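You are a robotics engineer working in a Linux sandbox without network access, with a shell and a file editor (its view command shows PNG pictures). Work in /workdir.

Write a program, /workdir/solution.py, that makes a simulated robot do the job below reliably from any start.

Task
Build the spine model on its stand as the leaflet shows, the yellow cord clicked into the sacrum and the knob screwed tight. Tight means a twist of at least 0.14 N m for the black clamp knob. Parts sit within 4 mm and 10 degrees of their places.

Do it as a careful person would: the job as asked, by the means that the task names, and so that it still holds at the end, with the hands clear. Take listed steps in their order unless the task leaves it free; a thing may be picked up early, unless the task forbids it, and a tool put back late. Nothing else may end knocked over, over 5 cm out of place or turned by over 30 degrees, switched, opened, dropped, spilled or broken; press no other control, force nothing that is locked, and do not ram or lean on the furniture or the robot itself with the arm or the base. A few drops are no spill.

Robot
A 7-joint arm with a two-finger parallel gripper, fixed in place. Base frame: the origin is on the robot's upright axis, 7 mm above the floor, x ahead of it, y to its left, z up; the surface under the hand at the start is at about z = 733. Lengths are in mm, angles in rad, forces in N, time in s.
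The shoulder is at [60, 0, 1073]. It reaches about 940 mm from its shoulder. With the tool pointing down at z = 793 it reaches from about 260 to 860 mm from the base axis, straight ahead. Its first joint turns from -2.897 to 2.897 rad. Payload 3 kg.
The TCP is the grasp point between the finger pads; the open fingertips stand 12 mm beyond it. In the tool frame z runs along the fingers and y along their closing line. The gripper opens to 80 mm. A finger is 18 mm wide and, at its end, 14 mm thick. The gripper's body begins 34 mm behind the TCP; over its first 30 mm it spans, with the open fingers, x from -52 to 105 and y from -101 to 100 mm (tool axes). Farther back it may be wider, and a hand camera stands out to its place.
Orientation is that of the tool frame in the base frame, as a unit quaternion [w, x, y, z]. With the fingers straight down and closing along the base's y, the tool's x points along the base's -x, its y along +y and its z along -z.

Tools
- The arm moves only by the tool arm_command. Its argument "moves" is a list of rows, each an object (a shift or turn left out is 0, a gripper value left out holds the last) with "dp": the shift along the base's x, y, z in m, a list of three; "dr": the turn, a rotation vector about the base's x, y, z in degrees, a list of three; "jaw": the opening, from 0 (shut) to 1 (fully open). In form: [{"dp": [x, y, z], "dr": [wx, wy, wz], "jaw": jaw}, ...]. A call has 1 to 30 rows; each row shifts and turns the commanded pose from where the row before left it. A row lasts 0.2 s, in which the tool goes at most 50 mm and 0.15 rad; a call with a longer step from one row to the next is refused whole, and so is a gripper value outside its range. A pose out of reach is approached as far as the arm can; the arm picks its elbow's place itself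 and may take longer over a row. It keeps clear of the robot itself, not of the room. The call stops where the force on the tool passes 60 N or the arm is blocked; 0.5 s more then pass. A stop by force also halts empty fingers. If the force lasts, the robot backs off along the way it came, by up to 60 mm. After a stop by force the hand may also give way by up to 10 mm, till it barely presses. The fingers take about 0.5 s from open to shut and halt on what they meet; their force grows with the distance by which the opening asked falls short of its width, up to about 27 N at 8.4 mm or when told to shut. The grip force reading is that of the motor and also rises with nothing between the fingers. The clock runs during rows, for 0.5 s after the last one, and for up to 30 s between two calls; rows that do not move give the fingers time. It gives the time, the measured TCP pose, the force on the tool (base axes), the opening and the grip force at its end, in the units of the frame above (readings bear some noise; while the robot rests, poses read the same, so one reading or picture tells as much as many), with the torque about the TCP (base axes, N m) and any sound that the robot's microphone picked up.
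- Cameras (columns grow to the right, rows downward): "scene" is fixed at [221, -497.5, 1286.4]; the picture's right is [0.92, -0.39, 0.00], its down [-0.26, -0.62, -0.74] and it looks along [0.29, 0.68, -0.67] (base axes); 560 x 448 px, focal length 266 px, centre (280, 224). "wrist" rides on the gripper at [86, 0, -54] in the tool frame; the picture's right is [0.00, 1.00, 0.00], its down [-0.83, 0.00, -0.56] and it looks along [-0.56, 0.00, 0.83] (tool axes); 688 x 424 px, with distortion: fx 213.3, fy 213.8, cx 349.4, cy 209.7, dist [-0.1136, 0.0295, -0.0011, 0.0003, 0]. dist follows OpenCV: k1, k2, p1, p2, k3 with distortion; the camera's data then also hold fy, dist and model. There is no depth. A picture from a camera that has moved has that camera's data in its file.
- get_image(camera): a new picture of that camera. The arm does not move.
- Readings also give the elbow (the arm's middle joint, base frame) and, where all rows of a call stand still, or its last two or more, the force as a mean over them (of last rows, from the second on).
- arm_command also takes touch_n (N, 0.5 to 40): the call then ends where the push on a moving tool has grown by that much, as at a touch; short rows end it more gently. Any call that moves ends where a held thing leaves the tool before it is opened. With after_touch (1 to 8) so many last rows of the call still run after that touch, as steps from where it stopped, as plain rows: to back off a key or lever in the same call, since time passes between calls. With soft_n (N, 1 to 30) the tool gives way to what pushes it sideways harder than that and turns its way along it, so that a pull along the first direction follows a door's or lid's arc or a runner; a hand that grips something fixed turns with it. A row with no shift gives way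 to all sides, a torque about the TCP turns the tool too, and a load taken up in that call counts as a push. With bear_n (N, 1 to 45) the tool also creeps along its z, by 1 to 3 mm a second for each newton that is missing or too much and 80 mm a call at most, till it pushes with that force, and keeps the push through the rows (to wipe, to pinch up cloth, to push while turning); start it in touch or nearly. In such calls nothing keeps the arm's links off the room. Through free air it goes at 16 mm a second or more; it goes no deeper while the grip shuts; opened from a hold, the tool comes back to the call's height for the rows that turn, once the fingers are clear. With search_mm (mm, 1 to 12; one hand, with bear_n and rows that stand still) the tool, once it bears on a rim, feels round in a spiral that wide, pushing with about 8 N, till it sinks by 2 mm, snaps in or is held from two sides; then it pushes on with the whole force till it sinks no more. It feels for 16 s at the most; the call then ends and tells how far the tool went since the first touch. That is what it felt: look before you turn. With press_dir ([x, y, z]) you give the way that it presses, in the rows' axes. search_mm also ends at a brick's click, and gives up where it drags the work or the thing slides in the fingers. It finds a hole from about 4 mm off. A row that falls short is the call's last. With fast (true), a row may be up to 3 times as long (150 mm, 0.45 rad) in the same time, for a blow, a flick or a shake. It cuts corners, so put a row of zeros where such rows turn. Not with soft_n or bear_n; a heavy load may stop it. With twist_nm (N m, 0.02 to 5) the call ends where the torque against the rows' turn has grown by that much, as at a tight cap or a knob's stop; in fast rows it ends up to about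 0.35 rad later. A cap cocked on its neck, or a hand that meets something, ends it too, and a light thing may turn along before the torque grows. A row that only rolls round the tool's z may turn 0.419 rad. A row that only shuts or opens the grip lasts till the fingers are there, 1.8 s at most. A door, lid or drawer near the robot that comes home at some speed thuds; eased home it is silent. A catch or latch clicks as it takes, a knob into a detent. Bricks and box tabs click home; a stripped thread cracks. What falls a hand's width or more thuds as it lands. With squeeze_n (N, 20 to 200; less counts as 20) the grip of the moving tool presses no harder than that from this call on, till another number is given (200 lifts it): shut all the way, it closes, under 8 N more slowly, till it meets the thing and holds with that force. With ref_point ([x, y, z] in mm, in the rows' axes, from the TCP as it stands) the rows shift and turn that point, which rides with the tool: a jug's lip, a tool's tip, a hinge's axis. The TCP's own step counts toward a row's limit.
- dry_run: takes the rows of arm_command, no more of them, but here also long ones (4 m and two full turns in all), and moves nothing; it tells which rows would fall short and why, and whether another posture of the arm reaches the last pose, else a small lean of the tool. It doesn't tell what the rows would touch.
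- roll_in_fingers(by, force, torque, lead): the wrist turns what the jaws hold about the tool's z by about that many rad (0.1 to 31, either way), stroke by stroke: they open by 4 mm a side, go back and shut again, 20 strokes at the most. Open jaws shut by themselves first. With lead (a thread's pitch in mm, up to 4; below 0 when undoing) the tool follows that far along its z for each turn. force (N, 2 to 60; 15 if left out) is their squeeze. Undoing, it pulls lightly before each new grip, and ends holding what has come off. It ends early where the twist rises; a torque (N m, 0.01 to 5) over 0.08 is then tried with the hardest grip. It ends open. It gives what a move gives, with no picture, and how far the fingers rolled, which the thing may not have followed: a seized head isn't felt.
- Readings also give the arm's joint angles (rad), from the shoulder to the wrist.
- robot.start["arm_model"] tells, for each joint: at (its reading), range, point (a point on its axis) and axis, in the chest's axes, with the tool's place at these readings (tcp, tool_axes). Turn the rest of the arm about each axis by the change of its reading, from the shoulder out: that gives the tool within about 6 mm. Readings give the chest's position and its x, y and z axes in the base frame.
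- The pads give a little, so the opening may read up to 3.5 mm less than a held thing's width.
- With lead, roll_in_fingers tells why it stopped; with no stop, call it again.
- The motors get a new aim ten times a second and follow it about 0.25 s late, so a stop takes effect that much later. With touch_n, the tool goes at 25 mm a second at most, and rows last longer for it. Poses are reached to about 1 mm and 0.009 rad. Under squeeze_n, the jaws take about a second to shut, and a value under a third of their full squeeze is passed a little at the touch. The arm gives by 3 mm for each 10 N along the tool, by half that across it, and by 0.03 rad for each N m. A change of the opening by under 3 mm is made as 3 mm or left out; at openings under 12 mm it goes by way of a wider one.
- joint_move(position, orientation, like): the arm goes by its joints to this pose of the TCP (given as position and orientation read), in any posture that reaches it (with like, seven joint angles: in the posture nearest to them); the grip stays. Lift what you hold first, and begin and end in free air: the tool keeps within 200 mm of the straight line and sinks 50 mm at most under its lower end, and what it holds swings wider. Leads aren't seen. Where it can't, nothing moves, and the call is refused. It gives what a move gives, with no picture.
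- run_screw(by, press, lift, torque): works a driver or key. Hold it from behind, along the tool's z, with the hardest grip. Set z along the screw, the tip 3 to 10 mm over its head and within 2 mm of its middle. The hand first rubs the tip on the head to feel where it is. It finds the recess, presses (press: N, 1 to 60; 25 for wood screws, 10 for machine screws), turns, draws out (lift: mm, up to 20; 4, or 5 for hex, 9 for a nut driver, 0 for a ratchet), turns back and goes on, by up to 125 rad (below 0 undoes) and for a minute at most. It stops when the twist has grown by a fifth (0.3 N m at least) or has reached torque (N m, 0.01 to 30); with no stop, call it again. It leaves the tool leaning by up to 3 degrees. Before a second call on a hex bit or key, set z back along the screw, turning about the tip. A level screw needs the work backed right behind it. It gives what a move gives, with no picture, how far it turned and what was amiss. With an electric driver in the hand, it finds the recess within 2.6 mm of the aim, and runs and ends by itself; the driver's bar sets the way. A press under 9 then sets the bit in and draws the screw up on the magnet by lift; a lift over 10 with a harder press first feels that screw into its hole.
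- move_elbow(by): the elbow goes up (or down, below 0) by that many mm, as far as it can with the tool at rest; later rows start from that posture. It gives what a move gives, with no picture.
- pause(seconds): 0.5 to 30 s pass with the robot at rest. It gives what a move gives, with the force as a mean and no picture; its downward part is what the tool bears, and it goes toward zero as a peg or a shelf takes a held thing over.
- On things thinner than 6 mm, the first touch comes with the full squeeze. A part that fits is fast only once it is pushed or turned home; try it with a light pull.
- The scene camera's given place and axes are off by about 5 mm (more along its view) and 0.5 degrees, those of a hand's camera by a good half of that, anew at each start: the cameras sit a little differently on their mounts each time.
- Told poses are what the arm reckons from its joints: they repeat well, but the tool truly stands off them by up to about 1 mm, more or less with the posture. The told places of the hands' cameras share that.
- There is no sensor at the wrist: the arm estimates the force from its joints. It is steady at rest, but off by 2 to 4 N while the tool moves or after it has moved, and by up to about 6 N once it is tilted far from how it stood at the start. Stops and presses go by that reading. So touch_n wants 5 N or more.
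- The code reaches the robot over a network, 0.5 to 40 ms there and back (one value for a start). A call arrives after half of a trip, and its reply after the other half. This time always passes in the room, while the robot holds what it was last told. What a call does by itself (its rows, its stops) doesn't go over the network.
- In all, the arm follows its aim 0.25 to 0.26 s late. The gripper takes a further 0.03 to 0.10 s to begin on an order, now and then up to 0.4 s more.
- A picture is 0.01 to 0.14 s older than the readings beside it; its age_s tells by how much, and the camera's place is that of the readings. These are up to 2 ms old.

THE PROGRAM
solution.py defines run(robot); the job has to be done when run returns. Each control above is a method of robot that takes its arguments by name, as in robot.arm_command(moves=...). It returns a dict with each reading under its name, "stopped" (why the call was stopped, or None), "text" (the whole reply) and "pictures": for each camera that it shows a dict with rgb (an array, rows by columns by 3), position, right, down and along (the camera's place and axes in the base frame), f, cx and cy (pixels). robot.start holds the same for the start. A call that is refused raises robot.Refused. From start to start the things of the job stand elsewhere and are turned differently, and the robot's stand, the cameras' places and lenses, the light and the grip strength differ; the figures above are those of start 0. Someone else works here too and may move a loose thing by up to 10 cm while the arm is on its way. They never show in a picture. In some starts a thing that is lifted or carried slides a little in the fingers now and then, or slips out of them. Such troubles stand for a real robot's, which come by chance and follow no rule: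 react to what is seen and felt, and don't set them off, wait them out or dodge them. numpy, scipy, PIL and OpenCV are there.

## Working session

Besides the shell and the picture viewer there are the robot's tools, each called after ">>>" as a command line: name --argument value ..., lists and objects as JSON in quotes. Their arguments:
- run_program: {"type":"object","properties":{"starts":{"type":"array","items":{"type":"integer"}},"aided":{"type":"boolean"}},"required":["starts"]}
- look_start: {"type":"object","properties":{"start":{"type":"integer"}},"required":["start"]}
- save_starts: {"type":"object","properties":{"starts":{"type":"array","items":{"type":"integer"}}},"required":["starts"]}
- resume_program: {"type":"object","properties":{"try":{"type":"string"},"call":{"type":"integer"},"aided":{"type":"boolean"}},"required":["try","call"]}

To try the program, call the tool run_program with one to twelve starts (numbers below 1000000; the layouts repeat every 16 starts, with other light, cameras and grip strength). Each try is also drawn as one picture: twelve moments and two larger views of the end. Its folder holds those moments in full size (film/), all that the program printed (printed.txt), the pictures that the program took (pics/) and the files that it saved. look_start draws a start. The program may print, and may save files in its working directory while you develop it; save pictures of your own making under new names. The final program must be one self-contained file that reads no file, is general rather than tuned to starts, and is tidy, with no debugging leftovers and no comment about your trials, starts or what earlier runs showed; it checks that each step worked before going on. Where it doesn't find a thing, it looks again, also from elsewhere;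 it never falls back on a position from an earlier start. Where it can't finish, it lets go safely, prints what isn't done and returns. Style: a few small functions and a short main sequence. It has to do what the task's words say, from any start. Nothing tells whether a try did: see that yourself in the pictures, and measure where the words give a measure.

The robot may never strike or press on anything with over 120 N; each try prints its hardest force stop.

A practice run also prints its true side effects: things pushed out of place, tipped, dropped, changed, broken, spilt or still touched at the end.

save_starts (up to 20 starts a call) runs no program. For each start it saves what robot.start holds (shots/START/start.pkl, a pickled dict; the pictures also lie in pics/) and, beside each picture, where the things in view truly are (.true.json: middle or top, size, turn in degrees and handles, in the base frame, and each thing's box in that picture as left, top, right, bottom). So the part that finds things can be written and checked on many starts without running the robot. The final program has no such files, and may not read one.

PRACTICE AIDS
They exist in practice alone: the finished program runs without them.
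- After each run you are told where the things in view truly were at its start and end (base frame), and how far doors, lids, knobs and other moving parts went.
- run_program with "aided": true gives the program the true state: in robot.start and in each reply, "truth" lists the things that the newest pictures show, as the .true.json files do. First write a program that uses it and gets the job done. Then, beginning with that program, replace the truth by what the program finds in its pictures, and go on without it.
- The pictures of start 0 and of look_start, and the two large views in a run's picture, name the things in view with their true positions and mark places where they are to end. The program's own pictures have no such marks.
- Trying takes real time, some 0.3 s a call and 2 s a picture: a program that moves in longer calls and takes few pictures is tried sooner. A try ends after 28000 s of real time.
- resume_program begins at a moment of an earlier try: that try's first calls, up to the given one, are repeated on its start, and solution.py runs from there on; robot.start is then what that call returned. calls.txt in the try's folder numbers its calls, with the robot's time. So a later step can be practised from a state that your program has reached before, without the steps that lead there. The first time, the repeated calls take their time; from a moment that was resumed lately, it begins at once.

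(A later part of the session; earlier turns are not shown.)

```bash
cd /workdir && ls && cat src/a_head.py src/b_kin.py src/c_vis.py
```

```text
col0.py
dbg.py
kin0.py
lib0.py
mont.py
pics
runs
shots
show.py
solution.py
src
start0
tv1.py
tv2.py
v
x1.py
x2.py
x3.py
x4.py
x5.py
x6.py
"""Build the spine model: sacrum, cord, six discs and six vertebrae in turn, then the knob.

Lengths are in mm and angles in degrees (joint angles in rad). Poses are 4 x 4 matrices.
A part's frame sits in the middle of its top face, on its rod hole, with y toward the cord.
Sizes are those of the nominal kit; the kit's scale and the table's height are measured.
"""
from dataclasses import dataclass, field
from itertools import product

import cv2
import numpy as np
from scipy import ndimage
from scipy.optimize import least_squares
from scipy.spatial.transform import Rotation

# The leaflet's steps 2 to 16.
ORDER = ["sacrum", "cord", "grey disc", "L5", "red disc", "L4", "grey disc", "L3",
         "grey disc", "L2", "grey disc", "L1", "grey disc", "T12", "knob"]
HEIGHT = {"sacrum": 50.0, "cord": 230.0, "disc": 10.0, "vertebra": 26.0, "knob": 18.0,
          "stand": 16.0}
OVAL = {"grey disc": (23.0, 16.0), "red disc": (23.0, 16.0), "sacrum": (28.0, 18.5),
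        "L5": (27.0, 18.0), "L4": (25.5, 17.5), "L3": (24.5, 17.0), "L2": (23.0, 17.0),
        "L1": (22.0, 16.5), "T12": (20.5, 16.0), "vertebra": (24.0, 17.0), "knob": (13.7, 13.7)}
VERTEBRAE = ["L5", "L4", "L3", "L2", "L1", "T12"]
ROD_HEIGHT, ROD_RADIUS, CORD_RADIUS, CORD_OFFSET = 294.0, 3.0, 5.0, 28.0
UP = np.array([0.0, 0.0, 1.0])


class Trouble(Exception):
    """A step did not work out."""


# ---------------------------------------------------------------- geometry

def turn(axis, degrees):
    return Rotation.from_euler(axis, degrees, degrees=True).as_matrix()


def pose_of(position, rotation):
    pose = np.eye(4)
    pose[:3, :3], pose[:3, 3] = rotation, position
    return pose


def upright(position, yaw):
    return pose_of(position, turn("z", yaw))


def hand_pose(position, yaw, lean=0.0):
    """Fingers down, the camera looking toward yaw; a positive lean raises the camera."""
    return pose_of(position, turn("z", yaw) @ turn("y", 180 + lean))


def shifted(pose, shift):
    return pose_of(pose[:3, 3] + shift, pose[:3, :3])


def place(pose, points):
    return np.asarray(points, float) @ pose[:3, :3].T + pose[:3, 3]


def bearing(vector):
    return np.degrees(np.arctan2(vector[1], vector[0]))


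def wrap(angle, period=360.0):
    return (angle + period / 2) % period - period / 2


def unit(vectors):
    return vectors / np.maximum(np.linalg.norm(vectors, axis=-1, keepdims=True), 1e-9)


def apart(a, b):
    """Horizontal distance."""
    return float(np.hypot(a[0] - b[0], a[1] - b[1]))


def circle(count):
    angles = np.arange(count) * 2 * np.pi / count
    return np.stack([np.cos(angles), np.sin(angles), 0 * angles], -1)


def difference(start, goal):
    """Shift and rotation vector from one pose to another, also for stacks of poses."""
    rotation = goal[..., :3, :3] @ np.swapaxes(start[..., :3, :3], -1, -2)
    return goal[..., :3, 3] - start[..., :3, 3], Rotation.from_matrix(rotation).as_rotvec()


def poses_between(start, goal, count):
    shift, twist = difference(start, goal)
    return np.array([pose_of(start[:3, 3] + shift * t,
                             Rotation.from_rotvec(twist * t).as_matrix() @ start[:3, :3])
                     for t in np.linspace(0, 1, count)])


# ---------------------------------------------------------------- the arm's shape

# Per joint: link length, offset and twist, then the sign and zero of its reading.
CHAIN = [(0, 0, 0, 1, 0), (0, 0, -90, 1, 0), (0, 316, 90, 1, 0), (82.5, 0, 90, -1, 0),
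         (-82.5, 384, -90, 1, 0), (0, 0, 90, -1, np.pi), (88, 207, 90, 1, np.pi)]
LINKS = [pose_of(turn("x", twist) @ [length, 0, offset], turn("x", twist))
         for length, offset, twist, _, _ in CHAIN]
# Balls (x, y, z, radius) that cover the elbow, the forearm, the wrist and the hand.
BALLS = {
    3: [(0, 0, -55, 75), (0, 0, 55, 75), (-82, 70, 0, 72)],
    4: [(0, 0, -280, 70), (0, 0, -220, 68), (0, 50, -180, 58), (0, 80, -130, 48),
        (0, 88, -90, 48), (0, 92, -50, 48), (0, 80, 0, 62), (0, 30, 0, 62)],
    5: [(0, 0, 8, 60), (45, 0, 0, 56), (88, 35, 0, 54), (88, -15, 0, 54)],
    6: [(0, 0, -175, 50), (0, 0, -135, 50), (0, -62, -122, 30), (92, 0, -64, 29),
        (40, 0, -100, 14), (62, 0, -100, 14), (84, 0, -95, 16)]
       + [(-38, y, z, 14) for y in (-8, 8) for z in (-59, -80, -100)]
       + [(x, y, -44, 10) for x in (-9, 9) for y in range(-91, 92, 14)]
       + [(0, y, z, 19) for y in range(-84, 85, 21) for z in (-62, -82)],
}


def finger_balls(opening):
    return [(0, side * (opening / 2 + out), z, radius) for side in (-1, 1)
            for out, z, radius in ((7, 3, 9), (12, -10, 11), (18, -24, 12))]


class Chain:
    """Kinematics of the arm, for many sets of joint angles at once."""

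    def __init__(self, start):
        model = start["arm_model"]
        chest = pose_of(start["chest position"], np.array(start["chest axes"]).T)
        self.shoulder = place(chest, model["point"][0])
        self.low, self.high = (np.array(model["range"]) + [0.06, -0.06]).T
        self.low[3] = 0.56  # the elbow stays a little short of stretched

    def frames(self, joints):
        frame, frames = upright(self.shoulder, 0), []
        for link, (*_, sign, zero), reading in zip(LINKS, CHAIN, joints.T):
            angle = sign * reading + zero
            spin = np.tile(np.eye(4), (len(joints), 1, 1))
            spin[:, 0, 0] = spin[:, 1, 1] = np.cos(angle)
            spin[:, 1, 0], spin[:, 0, 1] = np.sin(angle), -np.sin(angle)
            frame = frame @ link @ spin
            frames.append(frame)
        return np.stack(frames, 1)

    def solve(self, joints, goals, rounds=8, swivel=1.0):
        """The joint angles nearest to the given ones at the goals, and which got there."""
        freedom = np.array([1, 1, swivel, 1, 1, 1, 1])[:, None]
        for _ in range(rounds):
            frames = self.frames(joints)
            shift, twist = difference(frames[:, 6], goals)
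            error = np.hstack([shift / 1000, twist])
            reached = np.abs(error).max(1) < 5e-4
            if reached.all():
                break
            axes, levers = frames[:, :, :3, 2], frames[:, 6:, :3, 3] - frames[:, :, :3, 3]
            effect = np.concatenate([np.cross(axes, levers / 1000), axes], -1)
            normal = np.swapaxes(effect, 1, 2) @ (freedom * effect) + 1e-6 * np.eye(6)
            step = ((freedom * effect) @ np.linalg.solve(normal, error[..., None]))[..., 0]
            step /= np.maximum(1, np.abs(step).max(1, keepdims=True) / 0.35)
            joints = np.clip(joints + step, self.low, self.high)
        return joints, reached

    def postures(self, goal, swivels):
        """Joint angles that reach a pose, with the elbow swung aside by these amounts."""
        azimuth = np.radians(bearing(goal[:3, 3] - self.shoulder))
        roll = azimuth - np.radians(bearing(goal[:3, 1]) - 90)
        middle = (self.low[6] + self.high[6]) / 2
        roll = middle + wrap(roll - middle, 2 * np.pi)
        seeds = np.array([[azimuth - 0.7 * s, 0.5, s, 1.7, 0, 0.9, roll] for s in swivels])
        joints, reached = self.solve(seeds, goal, rounds=25, swivel=0.0)
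        return joints[reached]

    def follow(self, joints, paths):
        """Joint angles along paths of poses, and which paths can be followed."""
        steps, possible = [], True
        for goals in np.swapaxes(paths, 0, 1):
            joints, reached = self.solve(joints, goals)
            possible = possible & reached
            steps.append(joints)
        return np.stack(steps, 1), possible

    def clearance(self, paths, posts, carried):
        """Per path of joint angles, the least gap to upright posts (x, y, radius, top)."""
        frames = self.frames(paths.reshape(-1, 7))
        centres, radii = [], []
        for link, balls in BALLS.items():
            balls = np.array(balls + carried if link == 6 else balls, float)
            centres.append(np.einsum("nij,kj->nki", frames[:, link, :3, :3], balls[:, :3])
                           + frames[:, link, None, :3, 3])
            radii.append(balls[:, 3])
        x, y, z = np.concatenate(centres, 1).astype(np.float32).transpose(2, 0, 1)[..., None]
        posts = np.asarray(posts, np.float32)
        aside = np.maximum(np.sqrt((x - posts[:, 0]) ** 2 + (y - posts[:, 1]) ** 2) - posts[:, 2], 0)
        gaps = np.sqrt((aside ** 2 + np.maximum(z - posts[:, 3], 0) ** 2).min(-1))
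        return (gaps - np.concatenate(radii)).reshape(len(paths), -1).min(1)


# ---------------------------------------------------------------- pictures

class Picture:
    """A hand camera picture in log colours: red over green, blue over green, brightness."""

    def __init__(self, data, tool, opening, mount):
        self.data, self.tool, self.mount = data, tool, mount
        axes = np.array([data["right"], data["down"], data["along"]], float).T
        self.told = pose_of(data["position"], axes)
        rgb = cv2.GaussianBlur(np.asarray(data["rgb"], np.float32), (0, 0), 0.6)
        self.grey = rgb.mean(-1)
        red, green, blue = np.log(rgb + 4).transpose(2, 0, 1)
        self.colour = np.dstack([red - green, blue - green, (red + green + blue) / 3])
        self.rgb = rgb
        self.free = self.not_hand(opening)

    @property
    def camera(self):
        """The camera's pose, corrected by the error of its mount as far as it is known."""
        return self.told @ self.mount

    def not_hand(self, opening):
        mask = np.ones(self.grey.shape, np.float32)
        mask[int(self.project(place(self.tool, [20, 0, -31]))[1]):] = 0
        for side in (-1, 1):
            corners = [(x, side * (opening / 2 + out), z) for x in (-13, 13)
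                       for out, z in ((-2, 15), (19, 15), (36, -15), (36, -34), (-2, -34))]
            outline = cv2.convexHull(self.project(place(self.tool, corners)).astype(np.int32))
            cv2.fillConvexPoly(mask, outline, 0)
        return mask

    def project(self, points):
        camera, data = self.camera, self.data
        local = (np.asarray(points, float) - camera[:3, 3]) @ camera[:3, :3]
        x, y = np.moveaxis(np.clip(local[..., :2] / np.maximum(local[..., 2:], 1), -4, 4), -1, 0)
        k1, k2, p1, p2, k3 = data.get("dist", np.zeros(5))
        r2 = x * x + y * y
        gain = 1 + r2 * (k1 + r2 * (k2 + r2 * k3))
        u = x * gain + 2 * p1 * x * y + p2 * (r2 + 2 * x * x)
        v = y * gain + 2 * p2 * x * y + p1 * (r2 + 2 * y * y)
        return np.stack([data["f"] * u + data["cx"], data.get("fy", data["f"]) * v + data["cy"]], -1)

    def sample(self, image, points):
        """An image's values at rows of points in the room, and which of those are in view."""
        pixels = self.project(points).astype(np.float32)
        values = cv2.remap(image, pixels, None, cv2.INTER_CUBIC, borderMode=cv2.BORDER_REPLICATE)
        return values, cv2.remap(self.free, pixels, None, cv2.INTER_NEAREST) > 0


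class Grid:
    """A level square of points, to look at pictures from straight above."""

    def __init__(self, centre, half, step):
        self.step = step
        ticks = np.arange(-round(half / step), round(half / step) + 1) * step
        x, y = np.meshgrid(ticks, ticks)
        self.points = np.dstack([x, y, 0 * x]) + centre
        self.radius = np.hypot(x, y)

    def merge(self, pictures, images):
        """The mean of one image per picture, in favour of the steepest views."""
        total, weights = 0.0, 1e-9
        for picture, image in zip(pictures, images):
            values, seen = picture.sample(image.astype(np.float32), self.points)
            weight = seen * np.abs(unit(picture.camera[:3, 3] - self.points)[..., 2]) ** 8
            total, weights = total + values * weight, weights + weight
        return total / weights


def colour_mask(picture, table, name):
    """Where a picture has the named colour; colours are judged against the table's."""
    red, blue, light = (picture.colour - table).transpose(2, 0, 1)
    tinted = np.hypot(cv2.blur(red, (3, 3)), cv2.blur(blue, (3, 3))) > 0.085
    if name == "table":
        return ~tinted
    bare = (~tinted * picture.free).astype(np.float32)
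    light = light - (cv2.blur(light * bare, (121, 121)) + 1e-3 * np.median(light)) / (
        cv2.blur(bare, (121, 121)) + 1e-3)
    masks = {"bone": (red > 0.12) & (red < 0.5) & (red - blue > 0.07) & (blue > -0.3) & (light > -0.12),
             "grey": (blue > 0.065) & (blue - red > 0.02) & (light > -0.12),
             "red": (red > 0.55) & (blue > -0.3),
             "yellow": (blue < -0.4) & (red > 0.12) & (red < 0.6),
             "dark": (light < -0.1) & (red + blue > 0.1) & (red < 0.4)}
    return masks[name]


def filled(mask, area):
    """The mask without its holes of less than that many cells."""
    labels, _ = ndimage.label(~mask)
    return mask | (np.bincount(labels.ravel()) < area)[labels]


def largest(mask):
    labels, count = ndimage.label(mask)
    if not count:
        raise Trouble("the pictures do not show what was looked for")
    return labels == 1 + np.argmax(np.bincount(labels.ravel())[1:])


def blobs(grid, mask):
    """Middle, inner radius and area of each patch that is thicker than a bone's spurs."""
    depth = ndimage.distance_transform_edt(filled(mask, 170 / grid.step ** 2)) * grid.step
    labels, count = ndimage.label(ndimage.distance_transform_edt(depth < 9) * grid.step < 9)
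    for label in range(1, count + 1 if depth.max() >= 9 else 0):
        inside = labels == label
        radius = depth[inside].max()
        core = inside & (depth > radius - 2.5)
        yield grid.points[core].mean(0), radius, inside.sum() * grid.step ** 2


def find_hole(picture, guess, reach, radius=3.7):
    """The middle of the dark hole in a level face near the guess, or None."""
    grid = Grid(guess, reach + radius + 6, 0.25)
    grey, seen = picture.sample(picture.grey, grid.points)
    spot = Grid(np.zeros(3), radius + 4, grid.step).radius
    core, ring = (spot < radius - 0.7) * 1.0, ((spot > radius + 1) & (spot < radius + 4)) * 1.0
    inner, outer, square = (cv2.filter2D(image, -1, kernel / kernel.sum())
                            for image, kernel in ((grey, core), (grey, ring), (grey ** 2, ring)))
    score = (outer - inner - np.sqrt(np.maximum(square - outer ** 2, 0))) / (outer + 1)
    best = np.unravel_index(np.argmax(score * seen * (grid.radius <= reach)), score.shape)
    if score[best] < 0.08 or not seen[best] or grid.radius[best] > reach:
        return None
    darkness = np.clip(((outer[best] - grey) / (outer[best] - inner[best]) - 0.3) / 0.3, 0, 1)
    centre = grid.points[best]
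    for _ in range(3):
        weight = darkness * (np.linalg.norm(grid.points - centre, axis=-1) < radius + 1.3)
        centre = np.tensordot(weight, grid.points, 2) / weight.sum()
    return centre


def edge_profiles(picture, points, normals, offsets):
    """How sharply the colour changes at these offsets across an outline; 0 where hidden."""
    lines = points[:, None] + normals[:, None] * np.asarray(offsets)[:, None]
    per_mm = np.linalg.norm(picture.project(points + normals) - picture.project(points), axis=-1)
    half = (normals * 0.7 / np.maximum(per_mm, 0.1)[:, None])[:, None]
    (inner, seen), (outer, also) = (picture.sample(picture.rgb, lines + s * half) for s in (-1, 1))
    return np.linalg.norm(inner - outer, axis=-1) * (seen & also).all(1, keepdims=True)


def outline_score(pictures, model, values):
    """How much of an edge there is, on average, along a model's outline."""
    return np.mean([np.sqrt(edge_profiles(picture, *model(values, picture), [0.0])).mean()
                    for picture in pictures])


def fit_outline(pictures, model, values, free, reaches=(3.0, 1.5, 1.0)):
    """Adjust the free values till the model's outline lies on the edges in the pictures.

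    Returns the values and the share of the visible outline that found its edge."""
    values = np.array(values, float)

    def changed(numbers):
        trial = values.copy()
        trial[free] = numbers
        return trial

    def misses(numbers):
        return np.concatenate([
            ((picture.project(model(changed(numbers), picture)[0]) - pixels) * across).sum(1)[found]
            for picture, (pixels, across, found, _) in zip(pictures, edges)])

    for reach in reaches:
        edges = [nearest_edges(picture, *model(values, picture), reach) for picture in pictures]
        if sum(found.sum() for _, _, found, _ in edges) < 12:
            return values, 0.0
        result = least_squares(misses, values[free], loss="cauchy", f_scale=0.4, x_scale="jac",
                               max_nfev=12)
        values = changed(result.x)
    return values, (np.abs(result.fun) < 0.8).sum() / sum(seen.sum() for *_, seen in edges)


def nearest_edges(picture, points, normals, reach):
    """The strongest edge across each point of an outline, as pixels and pixel normals."""
    pixel_size = np.linalg.norm(points - picture.camera[:3, 3], axis=1).min() / picture.data["f"]
    offsets = np.linspace(-1, 1, 41) * max(reach, 1.5 * pixel_size)
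    profiles = ndimage.gaussian_filter1d(edge_profiles(picture, points, normals, offsets), 1.5)
    best, seen = profiles.argmax(1), profiles.max(1) > 0
    found = (profiles.max(1) > 4) & (best > 0) & (best < len(offsets) - 1)
    along = np.gradient(picture.project(points), axis=0)
    return (picture.project(points + normals * offsets[best, None]),
            unit(along[:, ::-1] * [1, -1]), found, seen)


def flat_model(points, normals):
    """A level outline; its values are x, y, z, yaw and scale."""
    def model(values, _picture):
        pose = upright(values[:3], values[3])
        return place(pose, points * values[4]), normals @ pose[:3, :3].T
    return model


def oval_model(name):
    wide, deep = OVAL[name]
    return flat_model(circle(72) * [wide, deep, 0], unit(circle(72) * [deep, wide, 0]))


def plate_model():
    """The stand's rounded plate, about the foot of its rod."""
    rim = circle(120) * 110
    core = np.clip(rim, [-50, -45, 0], [50, 45, 0])
    return flat_model(core + 25 * unit(rim - core) + [0, 10, 0], unit(rim - core))


def pole_model(radius, depths):
    """Both flanks of a pole at these depths under its tip; values: the tip, and its slopes."""
    def model(values, picture):
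        axis = values[:3] - np.outer(depths, [values[3], values[4], 1.0])
        side = unit(np.cross(UP, values[:3] - picture.camera[:3, 3]))
        normals = np.repeat([side, -side], len(depths), axis=0)
        return np.vstack([axis, axis[::-1]]) + radius * normals, normals
    return model
```

```bash
cd /workdir && cat src/d_arm.py src/e_bench.py
```

```text
# ---------------------------------------------------------------- the robot

class Arm:
    """The robot's controls, with its newest readings."""

    def __init__(self, robot):
        self.robot, self.chain = robot, Chain(robot.start)
        self.mount, self.sounds = np.eye(4), ""
        self.note(robot.start)

    def note(self, reply):
        w, x, y, z = reply["orientation"]
        self.pose = pose_of(reply["position"], Rotation.from_quat([x, y, z, w]).as_matrix())
        self.joints, self.opening = np.array(reply["joint angles"]), reply["gripper_width"]
        self.sounds += str(reply.get("heard", ""))
        self.reply = reply
        return reply

    def send(self, rows, **options):
        return self.note(self.robot.arm_command(moves=rows, **options))

    def line(self, goal, step=40.0, **options):
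        """Move straight to a pose, a step each row; tells whether nothing stopped the move."""
        shift, twist = difference(self.pose, goal)
        count = 1 + int(max(np.linalg.norm(shift) / step, np.linalg.norm(twist) / 0.14))
        row = {"dp": (shift / count / 1000).tolist(), "dr": np.degrees(twist / count).tolist()}
        return not any(self.send([row] * min(30, count - done), **options)["stopped"]
                       for done in range(0, count, 30))

    def shift(self, by, step=40.0, **options):
        return self.line(shifted(self.pose, by), step, **options)

    def settle(self, goal, point=(0, 0, 0), within=0.35):
        """Bring a point that rides with the tool exactly over its place at the goal."""
        self.line(goal, 20)
        for _ in range(5):
            miss = place(goal, point) - place(self.pose, point)
            askew = np.degrees(np.linalg.norm(difference(self.pose, goal)[1])) > 0.6
            if np.linalg.norm(miss * [1, 1, 0.5]) < within and not askew:
                break
            self.line(goal if askew else shifted(self.pose, miss))

    def swing(self, goal, joints):
        x, y, z, w = Rotation.from_matrix(goal[:3, :3]).as_quat().tolist()
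        return not self.note(self.robot.joint_move(
            position=goal[:3, 3].tolist(), orientation=[w, x, y, z], like=joints.tolist()))["stopped"]

    def jaws(self, opening):
        self.send([{"jaw": float(np.clip(opening / 80, 0, 1))}])

    def picture(self):
        data = self.robot.get_image(camera="wrist")["pictures"]["wrist"]
        return Picture(data, self.pose, self.opening, self.mount)


# ---------------------------------------------------------------- what is on the table

@dataclass(eq=False)
class Part:
    name: str
    at: np.ndarray
    yaw: float = 0.0

    @property
    def kind(self):
        return kind_of(self.name)

    @property
    def pose(self):
        return upright(self.at, self.yaw)


def kind_of(name):
    return "vertebra" if name in VERTEBRAE else name.split()[-1]


# Upright posts (x, y, radius, top) that cover a part, in its own frame.
POSTS = {"disc": [(-8, 0, 17, 0), (8, 0, 17, 0)], "knob": [(0, 0, 15, 0)],
         "vertebra": [(0, 0, 28, 0), (0, 27, 42, 6)],
         "sacrum": [(0, 10, 33, 0), (-35, 9, 18, 0), (35, 9, 18, 0)],
         "cord": [(0, 0, 7, 0), (0, 0, 12, -190), (0, 0, 48, -228)],
         "stand": [(x, y, 52, 0) for x in (-33, 33) for y in (-19, 39)]}


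@dataclass(eq=False)
class Bench:
    """All that is known about the table."""
    colour: np.ndarray
    z: float
    scale: float = 1.0
    outline: np.ndarray = None                  # of the table's open top
    fixed: list = field(default_factory=list)   # posts for the leaflet and the walls
    loose: list = field(default_factory=list)   # parts that lie about
    built: list = field(default_factory=list)   # names of the parts on the stand
    stand: Part = None                          # its frame is at the rod's foot
    tip: np.ndarray = None                      # of the rod

    def height(self, name):
        return HEIGHT[kind_of(name)] * self.scale

    def stack_top(self):
        return self.stand.at[2] + sum(self.height(name) for name in self.built if name != "cord")

    def inside(self, point):
        """How far a point is within the table's open top."""
        return cv2.pointPolygonTest(self.outline, (float(point[0]), float(point[1])), True)

    def posts(self, without=None):
        stack = (self.stack_top() - self.stand.at[2]) / self.scale
        model = [(0, 0, ROD_RADIUS, ROD_HEIGHT - HEIGHT["stand"])]
        if self.built:
            model += [(x, y, r, HEIGHT["sacrum"]) for x, y, r, _ in POSTS["sacrum"]]
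        if "cord" in self.built:
            model.append((0, CORD_OFFSET, CORD_RADIUS, 252))
        if "L5" in self.built:
            model += [(x, y, r, stack + top) for x, y, r, top in POSTS["vertebra"]]
        shapes = [(part, POSTS[part.kind]) for part in self.loose if part is not without]
        shapes.append((self.stand, POSTS["stand"] + model))
        posts = list(self.fixed)
        for part, shape in shapes:
            shape = np.array(shape) * self.scale
            posts.extend(np.insert(place(part.pose, shape[:, [0, 1, 3]]), 2, shape[:, 2], axis=1))
        return np.array(posts)


def top_mask(bench, pictures, grid, name):
    return grid.merge(pictures, [colour_mask(p, bench.colour, name) for p in pictures]) > 0.5


def map_table(bench, pictures, grid):
    """Find the table's outline, and fence off the leaflet and what lies beyond the far edges."""
    bare = ndimage.binary_opening(top_mask(bench, pictures, grid, "table"), iterations=2)
    top = largest(ndimage.binary_fill_holes(ndimage.binary_closing(bare, iterations=4)))
    gap = 45 / grid.step
    top |= ndimage.distance_transform_edt(ndimage.distance_transform_edt(~top) < gap) > gap
    contours, _ = cv2.findContours(top.astype(np.uint8), cv2.RETR_EXTERNAL, cv2.CHAIN_APPROX_NONE)
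    columns, rows = max(contours, key=len)[:, 0].T
    bench.outline = grid.points[rows, columns, :2].astype(np.float32)
    corners = cv2.boxPoints(cv2.minAreaRect(bench.outline))
    middle, far = corners.mean(0), 2e4
    bench.fixed = leaflet_posts(bench, corners)
    for edge in (corners + np.roll(corners, 1, axis=0)) / 2:
        outward = unit(edge - middle)
        if outward @ edge > 0:
            bench.fixed.append((*(edge + outward * (far + 15)), far, bench.z + far))


def leaflet_posts(bench, corners):
    """The leaflet cuts a notch into the table's outline and leans back from its front edge."""
    notch = np.array([point for point in bench.outline
                      if cv2.pointPolygonTest(corners, point.tolist(), True) > 50])
    if len(notch) < 60:
        raise Trouble("the leaflet is not to be seen")
    best = []
    for yaw in bearing(notch.mean(0)) + np.arange(-50, 51):
        local = notch @ turn("z", yaw)[:2, :2]
        near = np.abs(local[:, 0, None] - local[::5, 0]) < 4
        edge = local[near[:, near.sum(0).argmax()]]
        if len(edge) > len(best):
            best, axes = edge, turn("z", yaw)[:2, :2]
    front, ends = np.median(best[:, 0]), (best[:, 1].min() + 15, best[:, 1].max() - 15)
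    return [(*axes @ (front + 22 + back, side), 25, bench.z + min(1.85 * (back + 15), 270))
            for back in range(0, 141, 20) for side in np.linspace(*ends, 13)]


def spot_parts(bench, pictures, centre, half):
    """Rough places of the discs, bones and knob in a square of the table."""
    found = []
    for colour, level in (("bone", 24), ("grey", 9), ("red", 9), ("dark", 12)):
        grid = Grid([centre[0], centre[1], bench.z + level], half, 2.0)
        for at, radius, area in blobs(grid, top_mask(bench, pictures, grid, colour)):
            radius, area, name = radius / bench.scale, area / bench.scale ** 2, None
            if colour == "bone" and 12.5 < radius < 36:
                name = "sacrum" if area > 3100 else "vertebra"
            elif colour == "dark" and 10.5 < radius < 19 and area < 1300:
                name = "knob"
            elif colour in ("grey", "red") and 12 < radius < 23 and area < 2200:
                name = colour + " disc"
            if name and bench.inside(at) > 8:
                found.append(Part(name, np.append(at[:2], bench.z + bench.height(name))))
    tall = [(bench.stand, 85)] + [(part, 40) for part in bench.loose if part.name == "cord"]
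    return [part for part in found if all(apart(part.at, t.at) > r * bench.scale for t, r in tall)]


def views_of(pictures, point, margin=25, steepness=0.45):
    """The pictures that show a point and what is round it, the steepest view first."""
    def steep(picture):
        return unit(picture.camera[:3, 3] - point)[2]
    return sorted((p for p in pictures if steep(p) > steepness
                   and p.sample(p.grey, [point + circle(8) * margin])[1].all()), key=steep, reverse=True)


def locate(bench, picture, part, reach=8.0):
    """The exact pose of a part that lies flat near where it is believed to be, or None."""
    scale = bench.scale
    if part.kind == "knob":
        values, share = fit_outline([picture], knob_model, [*part.at, 0, scale], [0, 1], (6, 3, 1.5))
        return Part(part.name, values[:3], part.yaw) if share > 0.5 else None
    if part.kind == "sacrum":
        return locate_sacrum(bench, picture, part, reach)
    hole = find_hole(picture, part.at, reach, 3.7 * scale)
    if hole is None:
        return None
    model = oval_model(part.name)
    sizes = (0.86, 0.93, 1.0, 1.07, 1.14) if part.name == "vertebra" else (1.0,)
    start = max(([*hole, yaw, scale * size] for yaw in range(0, 180, 6) for size in sizes),
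                key=lambda values: outline_score([picture], model, np.array(values)))
    values, share = fit_outline([picture], model, start, [0, 1, 3, 4], (2.0, 1.0))
    if share < 0.45 or abs(values[4] / scale - 1) > 0.2 or apart(values, hole) > 3:
        return None
    yaw = part.yaw + wrap(values[3] - part.yaw, 180)
    if part.kind == "vertebra":
        arch = np.array([[(x, y, -8) for x in range(-14, 15, 4) for y in range(26, 41, 2)]]) * scale
        bare = colour_mask(picture, bench.colour, "table").astype(np.float32)
        yaw = min((yaw, yaw + 180),
                  key=lambda y: picture.sample(bare, place(upright(hole, y), arch))[0].mean())
    return Part(part.name, hole, yaw)


def knob_model(values, picture):
    """The knob's silhouette: its far rim at the top and its near rim at the foot."""
    normals = circle(48)
    points = values[:3] + normals * OVAL["knob"][0] * values[4]
    facing = ((picture.camera[:3, 3] - points) * normals).sum(1) > 0
    return points - np.outer(facing, UP) * HEIGHT["knob"] * values[4], normals


def locate_sacrum(bench, picture, part, reach):
    """The sacrum by its two holes, of which the cord's socket is the wider."""
    scale = bench.scale
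    first = find_hole(picture, part.at, reach + 8, 4.2 * scale)
    if first is None:
        return None
    round_it = (first + circle(72) * CORD_OFFSET * scale)[:, None]
    inner, outer = (picture.sample(picture.grey, round_it + circle(12) * r * scale)[0] for r in (3, 9))
    second = find_hole(picture, round_it[np.argmax(outer.min(1) - inner.max(1)), 0], 3, 4.6 * scale)
    if second is None:
        return None
    socket, hole = sorted((first, second), key=lambda at: np.divide(*(
        picture.sample(picture.grey, [at + circle(24) * r * scale])[0].mean() for r in (4.6, 9))))
    socket, hole = find_hole(picture, socket, 2, 5.6 * scale), find_hole(picture, hole, 2, 3.7 * scale)
    if socket is None or hole is None or abs(apart(socket, hole) / scale - CORD_OFFSET) > 3.5:
        return None
    return Part(part.name, hole, bearing(socket - hole) - 90)


def locate_in(bench, pictures, part, reach=8.0):
    for picture in views_of(pictures, part.at)[:3]:
        found = locate(bench, picture, part, reach)
        if found:
            return found
    return None


def find_stand(bench, pictures, centre, half, free):
    """Fit the plate, the largest island on the table; its label tells which way it faces."""
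    grid = Grid([centre[0], centre[1], bench.z + 12], half, 3.0)
    islands = [(radius, at) for at, radius, _ in blobs(grid, ~top_mask(bench, pictures, grid, "table"))
               if 52 < radius < 95 and bench.inside(at) > 50]
    if not islands:
        raise Trouble("the stand is not to be seen")
    middle = np.append(max(islands, key=lambda island: island[0])[1][:2], bench.z + bench.height("stand"))
    views, model = views_of(pictures, middle, 20), plate_model()
    label = np.array([[(x, y, 0) for x in range(54, 66, 2) for y in range(-25, 46, 3)]])

    def values_at(yaw, scale):
        return np.array([*place(upright(middle, yaw), [0, -10 * scale, 0]), yaw, scale])

    def lettering(values):
        points = place(upright(values[:3], values[3]), label * values[4])
        return sum((np.abs(np.diff(grey)) * seen[:, 1:]).mean()
                   for grey, seen in (view.sample(view.grey, points) for view in views[:3]))

    if not views:
        raise Trouble("the stand is not to be seen")
    scales = (0.92, 0.96, 1.0, 1.04, 1.08) if 4 in free else (bench.scale,)
    values = max((values_at(yaw, scale) for yaw in range(0, 180, 5) for scale in scales),
                 key=lambda v: outline_score(views[:1], model, v))
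    values = max((values_at(values[3] + quarter, values[4]) for quarter in (0, 90, 180, 270)), key=lettering)
    values, share = fit_outline(views, model, values, free, (12, 6, 3, 2))
    if share < 0.4:
        raise Trouble("the stand's plate could not be measured")
    return values


def find_cord(bench, pictures, centre, half):
    """The upright cord is where all views see yellow at all heights."""
    masks, votes = [colour_mask(p, bench.colour, "yellow") for p in pictures], 0
    for level in (60, 100, 140, 180):
        grid = Grid([centre[0], centre[1], bench.z + level], half, 3.0)
        votes = votes + ndimage.maximum_filter(grid.merge(pictures, masks), 3)
    votes = ndimage.gaussian_filter(votes, 1.0)
    for index in np.argsort(votes, axis=None)[::-1][:2000]:
        at = grid.points.reshape(-1, 3)[index]
        if votes.flat[index] > 1.8 and bench.inside(at) > 20:
            return Part("cord", np.append(at[:2], bench.z + 242 * bench.scale))
    return None
```

```bash
cd /workdir && cat src/f_plan.py src/g_survey.py dbg.py x6.py tv2.py tv1.py mont.py
```

```text
# ---------------------------------------------------------------- getting about

SAFE_GAP, ROOMY_GAP = 2.0, 15.0
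# Where the hand may leave the table's airspace: so far toward the robot, so far to the left.
EXITS = [[(0, 0), (60, 0), (130, 0), (220, 0)],
         [(back, side) for back in (-70, 0, 90, 200) for side in (-170, -80, 80, 170)] + [(-80, 0)]]


@dataclass
class Way:
    """Poses from low over the table up to travelling height, and the joint angles up there."""
    poses: list
    joints: np.ndarray
    cost: float


def gap_cost(gaps):
    return np.where(gaps < SAFE_GAP, np.inf, np.maximum(ROOMY_GAP - gaps, 0) ** 2 / 15)


def way_up(chain, bench, joints, poses, posts, carried):
    """The clearest way through these poses and on upward, from one of these postures, or None."""
    posts = posts[np.hypot(*(posts[:, :2] - poses[0][:2, 3]).T) - posts[:, 2] < 650]
    if len(joints):
        joints = joints[chain.clearance(joints[:, None], posts, carried) >= SAFE_GAP]
    if not len(joints):
        return None
    last, balls = poses[-1], np.array(carried)
    hang = np.max(balls[:, 3] - balls[:, :3] @ last[2, :3])
    rise = max(bench.tip[2] + 45 + min(hang, 60) - last[2, 3], 0)
    radial = turn("z", bearing(last[:3, 3] - chain.shoulder))
    best = Way([], joints[0], np.inf)
    for exits in EXITS:
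        tops = [shifted(last, radial @ [-back, side, rise]) for back, side in exits]
        paths = np.array([[*poses, *poses_between(last, top, 13)[1:]] for top in tops])
        steps, possible = chain.follow(np.repeat(joints, len(tops), 0), np.tile(paths, (len(joints), 1, 1, 1)))
        for index in np.flatnonzero(possible):
            cost = abs(steps[index, 0, 2]) + np.hypot(*exits[index % len(tops)]) / 300
            if cost < best.cost:
                cost += gap_cost(chain.clearance(steps[index:index + 1], posts, carried))[0]
            if cost < best.cost:
                best = Way([*poses, tops[index % len(tops)]], steps[index, -1], cost)
        if best.cost < 2:
            break
    return best if best.poses else None


def way_to(chain, bench, poses, posts, carried):
    postures = chain.postures(poses[0], (0, 0.35, -0.35, 0.8, -0.8, 1.3, -1.3))
    return way_up(chain, bench, postures, poses, posts, carried)


def rise(arm, bench, posts, carried):
    """Go up to travelling height, by a first short lift if the hand is hemmed in."""
    for lift in (0, 25, 25, 40):
        if lift:
            arm.shift(UP * lift, 15)
        way = way_up(arm.chain, bench, arm.joints[None], [arm.pose], posts, carried)
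        if way:
            if np.allclose(way.poses[-1], arm.pose) or arm.line(way.poses[-1]):
                return
            break
    raise Trouble("the way up is not free")


def line_is_clear(arm, goal, posts, carried):
    steps, possible = arm.chain.follow(arm.joints[None], poses_between(arm.pose, goal, 30)[None])
    gaps = arm.chain.clearance(steps[0, :, None], posts, carried)
    return possible[0] and gaps.min() >= ROOMY_GAP and abs(steps[0, -1, 2]) < 0.6


def travel(arm, bench, way, stop, posts, carried):
    """Go to a pose of a way: straight if that is clear, else up, across and down."""
    if not line_is_clear(arm, way.poses[stop], posts, carried):
        rise(arm, bench, posts, carried)
        if not arm.swing(way.poses[-1], way.joints):
            raise Trouble("the arm was stopped on its way across")
    if not arm.line(way.poses[stop]):
        raise Trouble("the arm was stopped on its way")


def look_from(arm, bench, poses):
    """A picture from the first of these poses that is well clear of everything, or None."""
    posts, fingers = bench.posts(), finger_balls(arm.opening)
    for pose in poses:
        way = way_to(arm.chain, bench, [pose], posts, fingers)
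        if way and way.cost < 3:
            travel(arm, bench, way, 0, posts, fingers)
            return arm.picture()
    return None


def over(arm, point, distances, leans=(20,)):
    """Poses that put the camera straight over a point, those with the least turning first."""
    azimuth = bearing(point - arm.chain.shoulder)
    now = bearing(arm.pose[:3, 1]) - 90 - bearing(arm.pose[:3, 3] - arm.chain.shoulder)
    yaws = sorted(range(-90, 181, 45), key=lambda yaw: abs(wrap(yaw - now)))
    for distance, lean, yaw in product(distances, leans, yaws):
        pose = hand_pose(point + UP * distance, azimuth + yaw, lean)
        yield shifted(pose, pose[:3, :3] @ [-86, 0, 54])


# ---------------------------------------------------------------- looking round

def overview(arm, height, radius):
    """Pictures of the whole table from high above, and the table's colour."""
    def shoot(azimuth):
        pose = hand_pose(turn("z", azimuth) @ [radius, 0, 0] + [*arm.chain.shoulder[:2], height], azimuth, 12)
        if not arm.swing(pose, arm.chain.postures(pose, [0])[0]):
            raise Trouble("the arm was stopped while looking round")
        return arm.picture()

    def table_goes_on(picture, azimuth):
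        spot = turn("z", azimuth) @ [radius + 90, 0, 0] + [*arm.chain.shoulder[:2], height - 390]
        bare, seen = picture.sample(colour_mask(picture, colour, "table").astype(np.float32),
                                    Grid(spot, 80, 8).points)
        return (bare * seen).sum() > 0.3 * seen.sum()

    pictures = [shoot(0)]
    colour = np.median(pictures[0].colour[30:250, 170:520].reshape(-1, 3), axis=0)
    for side in (-1, 1):
        pictures.append(shoot(side * 20))
        for azimuth in (side * 40, side * 60):
            if not table_goes_on(pictures[-1], azimuth):
                break
            pictures.append(shoot(azimuth))
    return pictures, colour


def survey(arm):
    """Find the table, the stand and every part, roughly."""
    guess = arm.chain.shoulder[2] - 333
    arm.shift(UP * (guess + 390 - arm.pose[2, 3]))
    pictures, problem = [arm.picture()], None
    for radius in (600, 500, 660):
        more, colour = overview(arm, guess + 390, radius)
        pictures += more
        try:
            return read_table(Bench(colour, guess), pictures), pictures
        except Trouble as trouble:
            problem = trouble
    raise problem


def read_table(bench, pictures):
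    centre, half = [550, 0], 950
    map_table(bench, pictures, Grid([*centre, bench.z], 1300, 4.0))
    set_stand(bench, find_stand(bench, pictures, centre, half, [0, 1, 2, 3, 4]))
    cord = find_cord(bench, pictures, centre, half)
    bench.loose = [cord] if cord else []
    spotted = spot_parts(bench, pictures, centre, half)
    bench.loose += filter(None, (locate_in(bench, pictures, part) for part in spotted))
    names = [part.name for part in bench.loose]
    needed = ["vertebra" if name in VERTEBRAE else name for name in ORDER]
    missing = sorted({name for name in needed if names.count(name) != needed.count(name)})
    if missing:
        raise Trouble("could not make out: " + ", ".join(missing))
    return bench


def set_stand(bench, values):
    bench.stand, bench.scale = Part("stand", values[:3], values[3]), values[4]
    bench.z = values[2] - bench.height("stand")
    bench.tip = np.append(values[:2], bench.z + ROD_HEIGHT * bench.scale)


def calibrate(arm, bench, pictures):
    """Look at a disc from all sides, then find the camera's true place from the holes seen."""
    discs = [part for part in bench.loose if part.kind == "disc"]
    tall = [bench.stand] + [part for part in bench.loose if part.name == "cord"]
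    disc = max(discs, key=lambda d: min(240, *(apart(d.at, t.at) for t in tall))
               - 0.5 * abs(apart(d.at, arm.chain.shoulder) - 480))
    azimuth = bearing(disc.at - arm.chain.shoulder)
    for yaw, lean in ((-95, 0), (-5, 0), (0, 30), (90, 0), (180, 0), (180, 30)):
        pictures.append(look_from(arm, bench, (
            hand_pose(disc.at + UP * height, azimuth + yaw + aside, lean)
            for height in (45, 80) for aside in (0, 20, -20))))
    pictures[:] = filter(None, pictures)
    for reach in (8.0, 2.5):
        adjust_mount(arm.mount, bench, pictures, reach)
    set_stand(bench, find_stand(bench, pictures, bench.stand.at, 200, [0, 1, 2, 3, 4]))


def adjust_mount(mount, bench, pictures, reach):
    """Fit the mount's error and the holes' places so that all sightings agree."""
    parts = [part for part in bench.loose if part.kind in ("disc", "vertebra", "sacrum")]
    sightings = []
    for picture in pictures:
        holes = [(index, find_hole(picture, part.at, reach, 3.7 * bench.scale))
                 for index, part in enumerate(parts) if views_of([picture], part.at, 10, 0.6)]
        holes = [(index, hole) for index, hole in holes if hole is not None]
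        if holes:
            indices, points = map(np.array, zip(*holes))
            doubt = np.hypot(0.2, 60 / np.linalg.norm(points - picture.camera[:3, 3], axis=1))
            sightings.append((picture, indices, picture.project(points), doubt[:, None]))
    before = np.array([part.at for part in parts])

    def misses(numbers):
        mount[:] = pose_of(numbers[:3], Rotation.from_rotvec(numbers[3:6] / 500).as_matrix())
        points = before + numbers[6:].reshape(-1, 3)
        return np.concatenate([((picture.project(points[indices]) - pixels) / doubt).ravel()
                               for picture, indices, pixels, doubt in sightings]
                              + [numbers[:6] / 3, numbers[6:] / 15])

    result = least_squares(misses, np.zeros(6 + before.size), loss="soft_l1", max_nfev=30)
    if np.median(np.abs(misses(result.x))) > 2:
        raise Trouble("the pictures do not agree with each other")
    for part, at in zip(parts, before + result.x[6:].reshape(-1, 3)):
        part.at = at




import pickle as _pk, time as _tm
np.set_printoptions(precision=2,suppress=True,linewidth=220)
_PICS=[]; _LOG=open('log.txt','w'); _T0=_tm.time(); _TRUTH={}
def log(*a): print(*a,file=_LOG,flush=True)
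def _picture(self):
    o=self.robot.get_image(camera="wrist"); data=o["pictures"]["wrist"]; _TRUTH['t']=o.get('truth')
    _PICS.append(dict(data={k:v for k,v in data.items() if k!='rgb'},tool=self.pose,opening=self.opening,mount=self.mount.copy(),truth=o.get('truth')))
    _pk.dump(_PICS,open('pics.pkl','wb')); log('   pic',len(_PICS)-1)
    p=Picture(data,self.pose,self.opening,self.mount); p.n=len(_PICS)-1
    return p
Arm.picture=_picture
_note=Arm.note
def _n(self,r):
    _note(self,r)
    extra={k:(v if not isinstance(v,str) else v[:70]) for k,v in r.items() if k not in('time','position','force','moment','gripper_width','finger_force','stopped','text','pictures','truth','orientation','joint angles','elbow','chest position','chest axes','arm_model','mean force') and not k.startswith('joints')}
    log('   >',r['time'],'(%d)'%(_tm.time()-_T0),r['position'],'F',r['force'],'Mz',r['moment'][2],'w',r['gripper_width'],'q',self.joints,extra or '')
    return r
Arm.note=_n
def run(robot):
    arm=Arm(robot)
    bench,pictures=survey(arm); log(bench.z,bench.scale,bench.stand)
    calibrate(arm,bench,pictures); print(bench.z,bench.scale,bench.stand,arm.mount[:3,3],np.degrees(Rotation.from_matrix(arm.mount[:3,:3]).as_rotvec()))
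    for part in sorted(bench.loose,key=lambda p:bearing(p.at)):
        if part.kind in('vertebra','sacrum','knob'):
            p=look_from(arm,bench,over(arm,place(part.pose,[0,15,0]),(130,200,300))); log('look',part,p and p.n)
    for tip in (bench.tip,bench.loose[0].at):
      az=bearing(tip-arm.chain.shoulder)
      for yaw in (-90,0,90,180):
        p=look_from(arm,bench,[shifted(h,h[:3,:3]@[-x,0,0]) for z in (10,40,80) for x in (35,0) for h in [hand_pose(tip+UP*z,az+yaw)]]); log('tip',tip,yaw,p and p.n)
    rise(arm,bench,bench.posts(),finger_balls(80))
    _pk.dump({k:(v if k not in('loose','stand') else [p.__dict__ for p in (v if k=='loose' else [v])]) for k,v in bench.__dict__.items()},open('bench.pkl','wb'))
from tv1 import *
exec(''.join(open(f).read() for f in sorted(glob.glob('src/[d-z]_*.py'))))
np.set_printoptions(precision=1,suppress=True,linewidth=220)
for r in sys.argv[1:]:
    mount=np.eye(4)
    pics=[P(f,80,mount) for f in sorted(glob.glob(f'runs/{r}/pics/*wrist.png'))]
    t=time.time()
    b=Bench(np.median(pics[1].colour[40:250,200:500].reshape(-1,3),0),740)
    try: read_table(b,pics)
    except Trouble as e: print(e)
    print(time.time()-t,b.z,b.scale,b.stand,np.array(b.fixed)[[0,12]])
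    adjust_mount(mount,b,pics,8);print(time.time()-t,mount[:3,3])
    for p in b.loose: print(p.name,p.at,round(p.yaw))
import glob,sys,time
exec(''.join(open(f).read() for f in sorted(glob.glob('src/[abc]_*.py'))))
from lib0 import load
from mont import mont
CAM=pose_of([86.5,0,-54.5],np.array([[0,1,0],[-.8268,0,-.5625],[-.5625,0,.8268]]).T)
def P(f,opening=80,mount=None):
    d=load(f[:-4]); told=pose_of(d['position'],np.array([d['right'],d['down'],d['along']]).T)
    return Picture(d,told@np.linalg.inv(CAM),opening,np.eye(4) if mount is None else mount)
if __name__=='__main__':
  ims=[]
  for r in sys.argv[1:]:
    pics=[P(f) for f in sorted(glob.glob(f'runs/{r}/pics/*wrist.png'))]
    t=time.time()
    table=np.median(pics[1].colour[40:250,200:500].reshape(-1,3),0)
    g=Grid([550,0,755],900,2.0); out=np.zeros(g.radius.shape+(3,),np.uint8)
    for n,c in (('table',(0,70,0)),('bone',(200,220,220)),('grey',(255,150,50)),('red',(0,0,255)),('dark',(150,0,150)),('yellow',(0,255,255))):
        m=g.merge(pics,[colour_mask(p,table,n) for p in pics])>.5; out[m]=c
        if n in('bone','grey','red','dark'): print(n,[(int(c[0]),int(c[1]),int(r),int(a)) for c,r,a in blobs(g,m)])
    print(time.time()-t); ims.append(out[:,200:780])
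    ims.append(np.vstack([(p.rgb[:,:,::-1]*(0.5+0.5*p.free[...,None])).astype(np.uint8) for p in pics[:2]])[:,50:630])
  mont(ims,4,0.8)
import sys,cv2,numpy as np,glob
def mont(ims,cols,scale=1,out='v/m.png',labels=None):
    ims=[cv2.resize(i,None,fx=scale,fy=scale,interpolation=cv2.INTER_CUBIC if scale>1 else cv2.INTER_AREA) for i in ims]
    h=max(i.shape[0] for i in ims); w=max(i.shape[1] for i in ims); rows=-(-len(ims)//cols)
    M=np.zeros((rows*h,cols*w,3),np.uint8)
    for k,i in enumerate(ims):
        if i.ndim==2: i=np.dstack([i]*3)
        i=np.ascontiguousarray(i)
        if labels: cv2.putText(i,str(labels[k]),(3,14),0,0.5,(0,255,255),1)
        M[k//cols*h:k//cols*h+i.shape[0],k%cols*w:k%cols*w+i.shape[1]]=i
    cv2.imwrite(out,M)
if __name__=='__main__':
    # mont.py dir cols scale [crop=x0,y0,x1,y1] names...
    d,cols,scale=sys.argv[1],int(sys.argv[2]),float(sys.argv[3]); names=sys.argv[4:]; c=None
    if names[0].startswith('crop='): c=list(map(int,names.pop(0)[5:].split(',')))
    fs=[f for n in names for f in sorted(glob.glob(f'{d}/{n}*.png'))]
    ims=[cv2.imread(f) for f in fs]
    if c: ims=[i[c[1]:c[3],c[0]:c[2]] for i in ims]
    mont(ims,cols,scale,labels=[f.split('/')[-1][:-4] for f in fs])
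```

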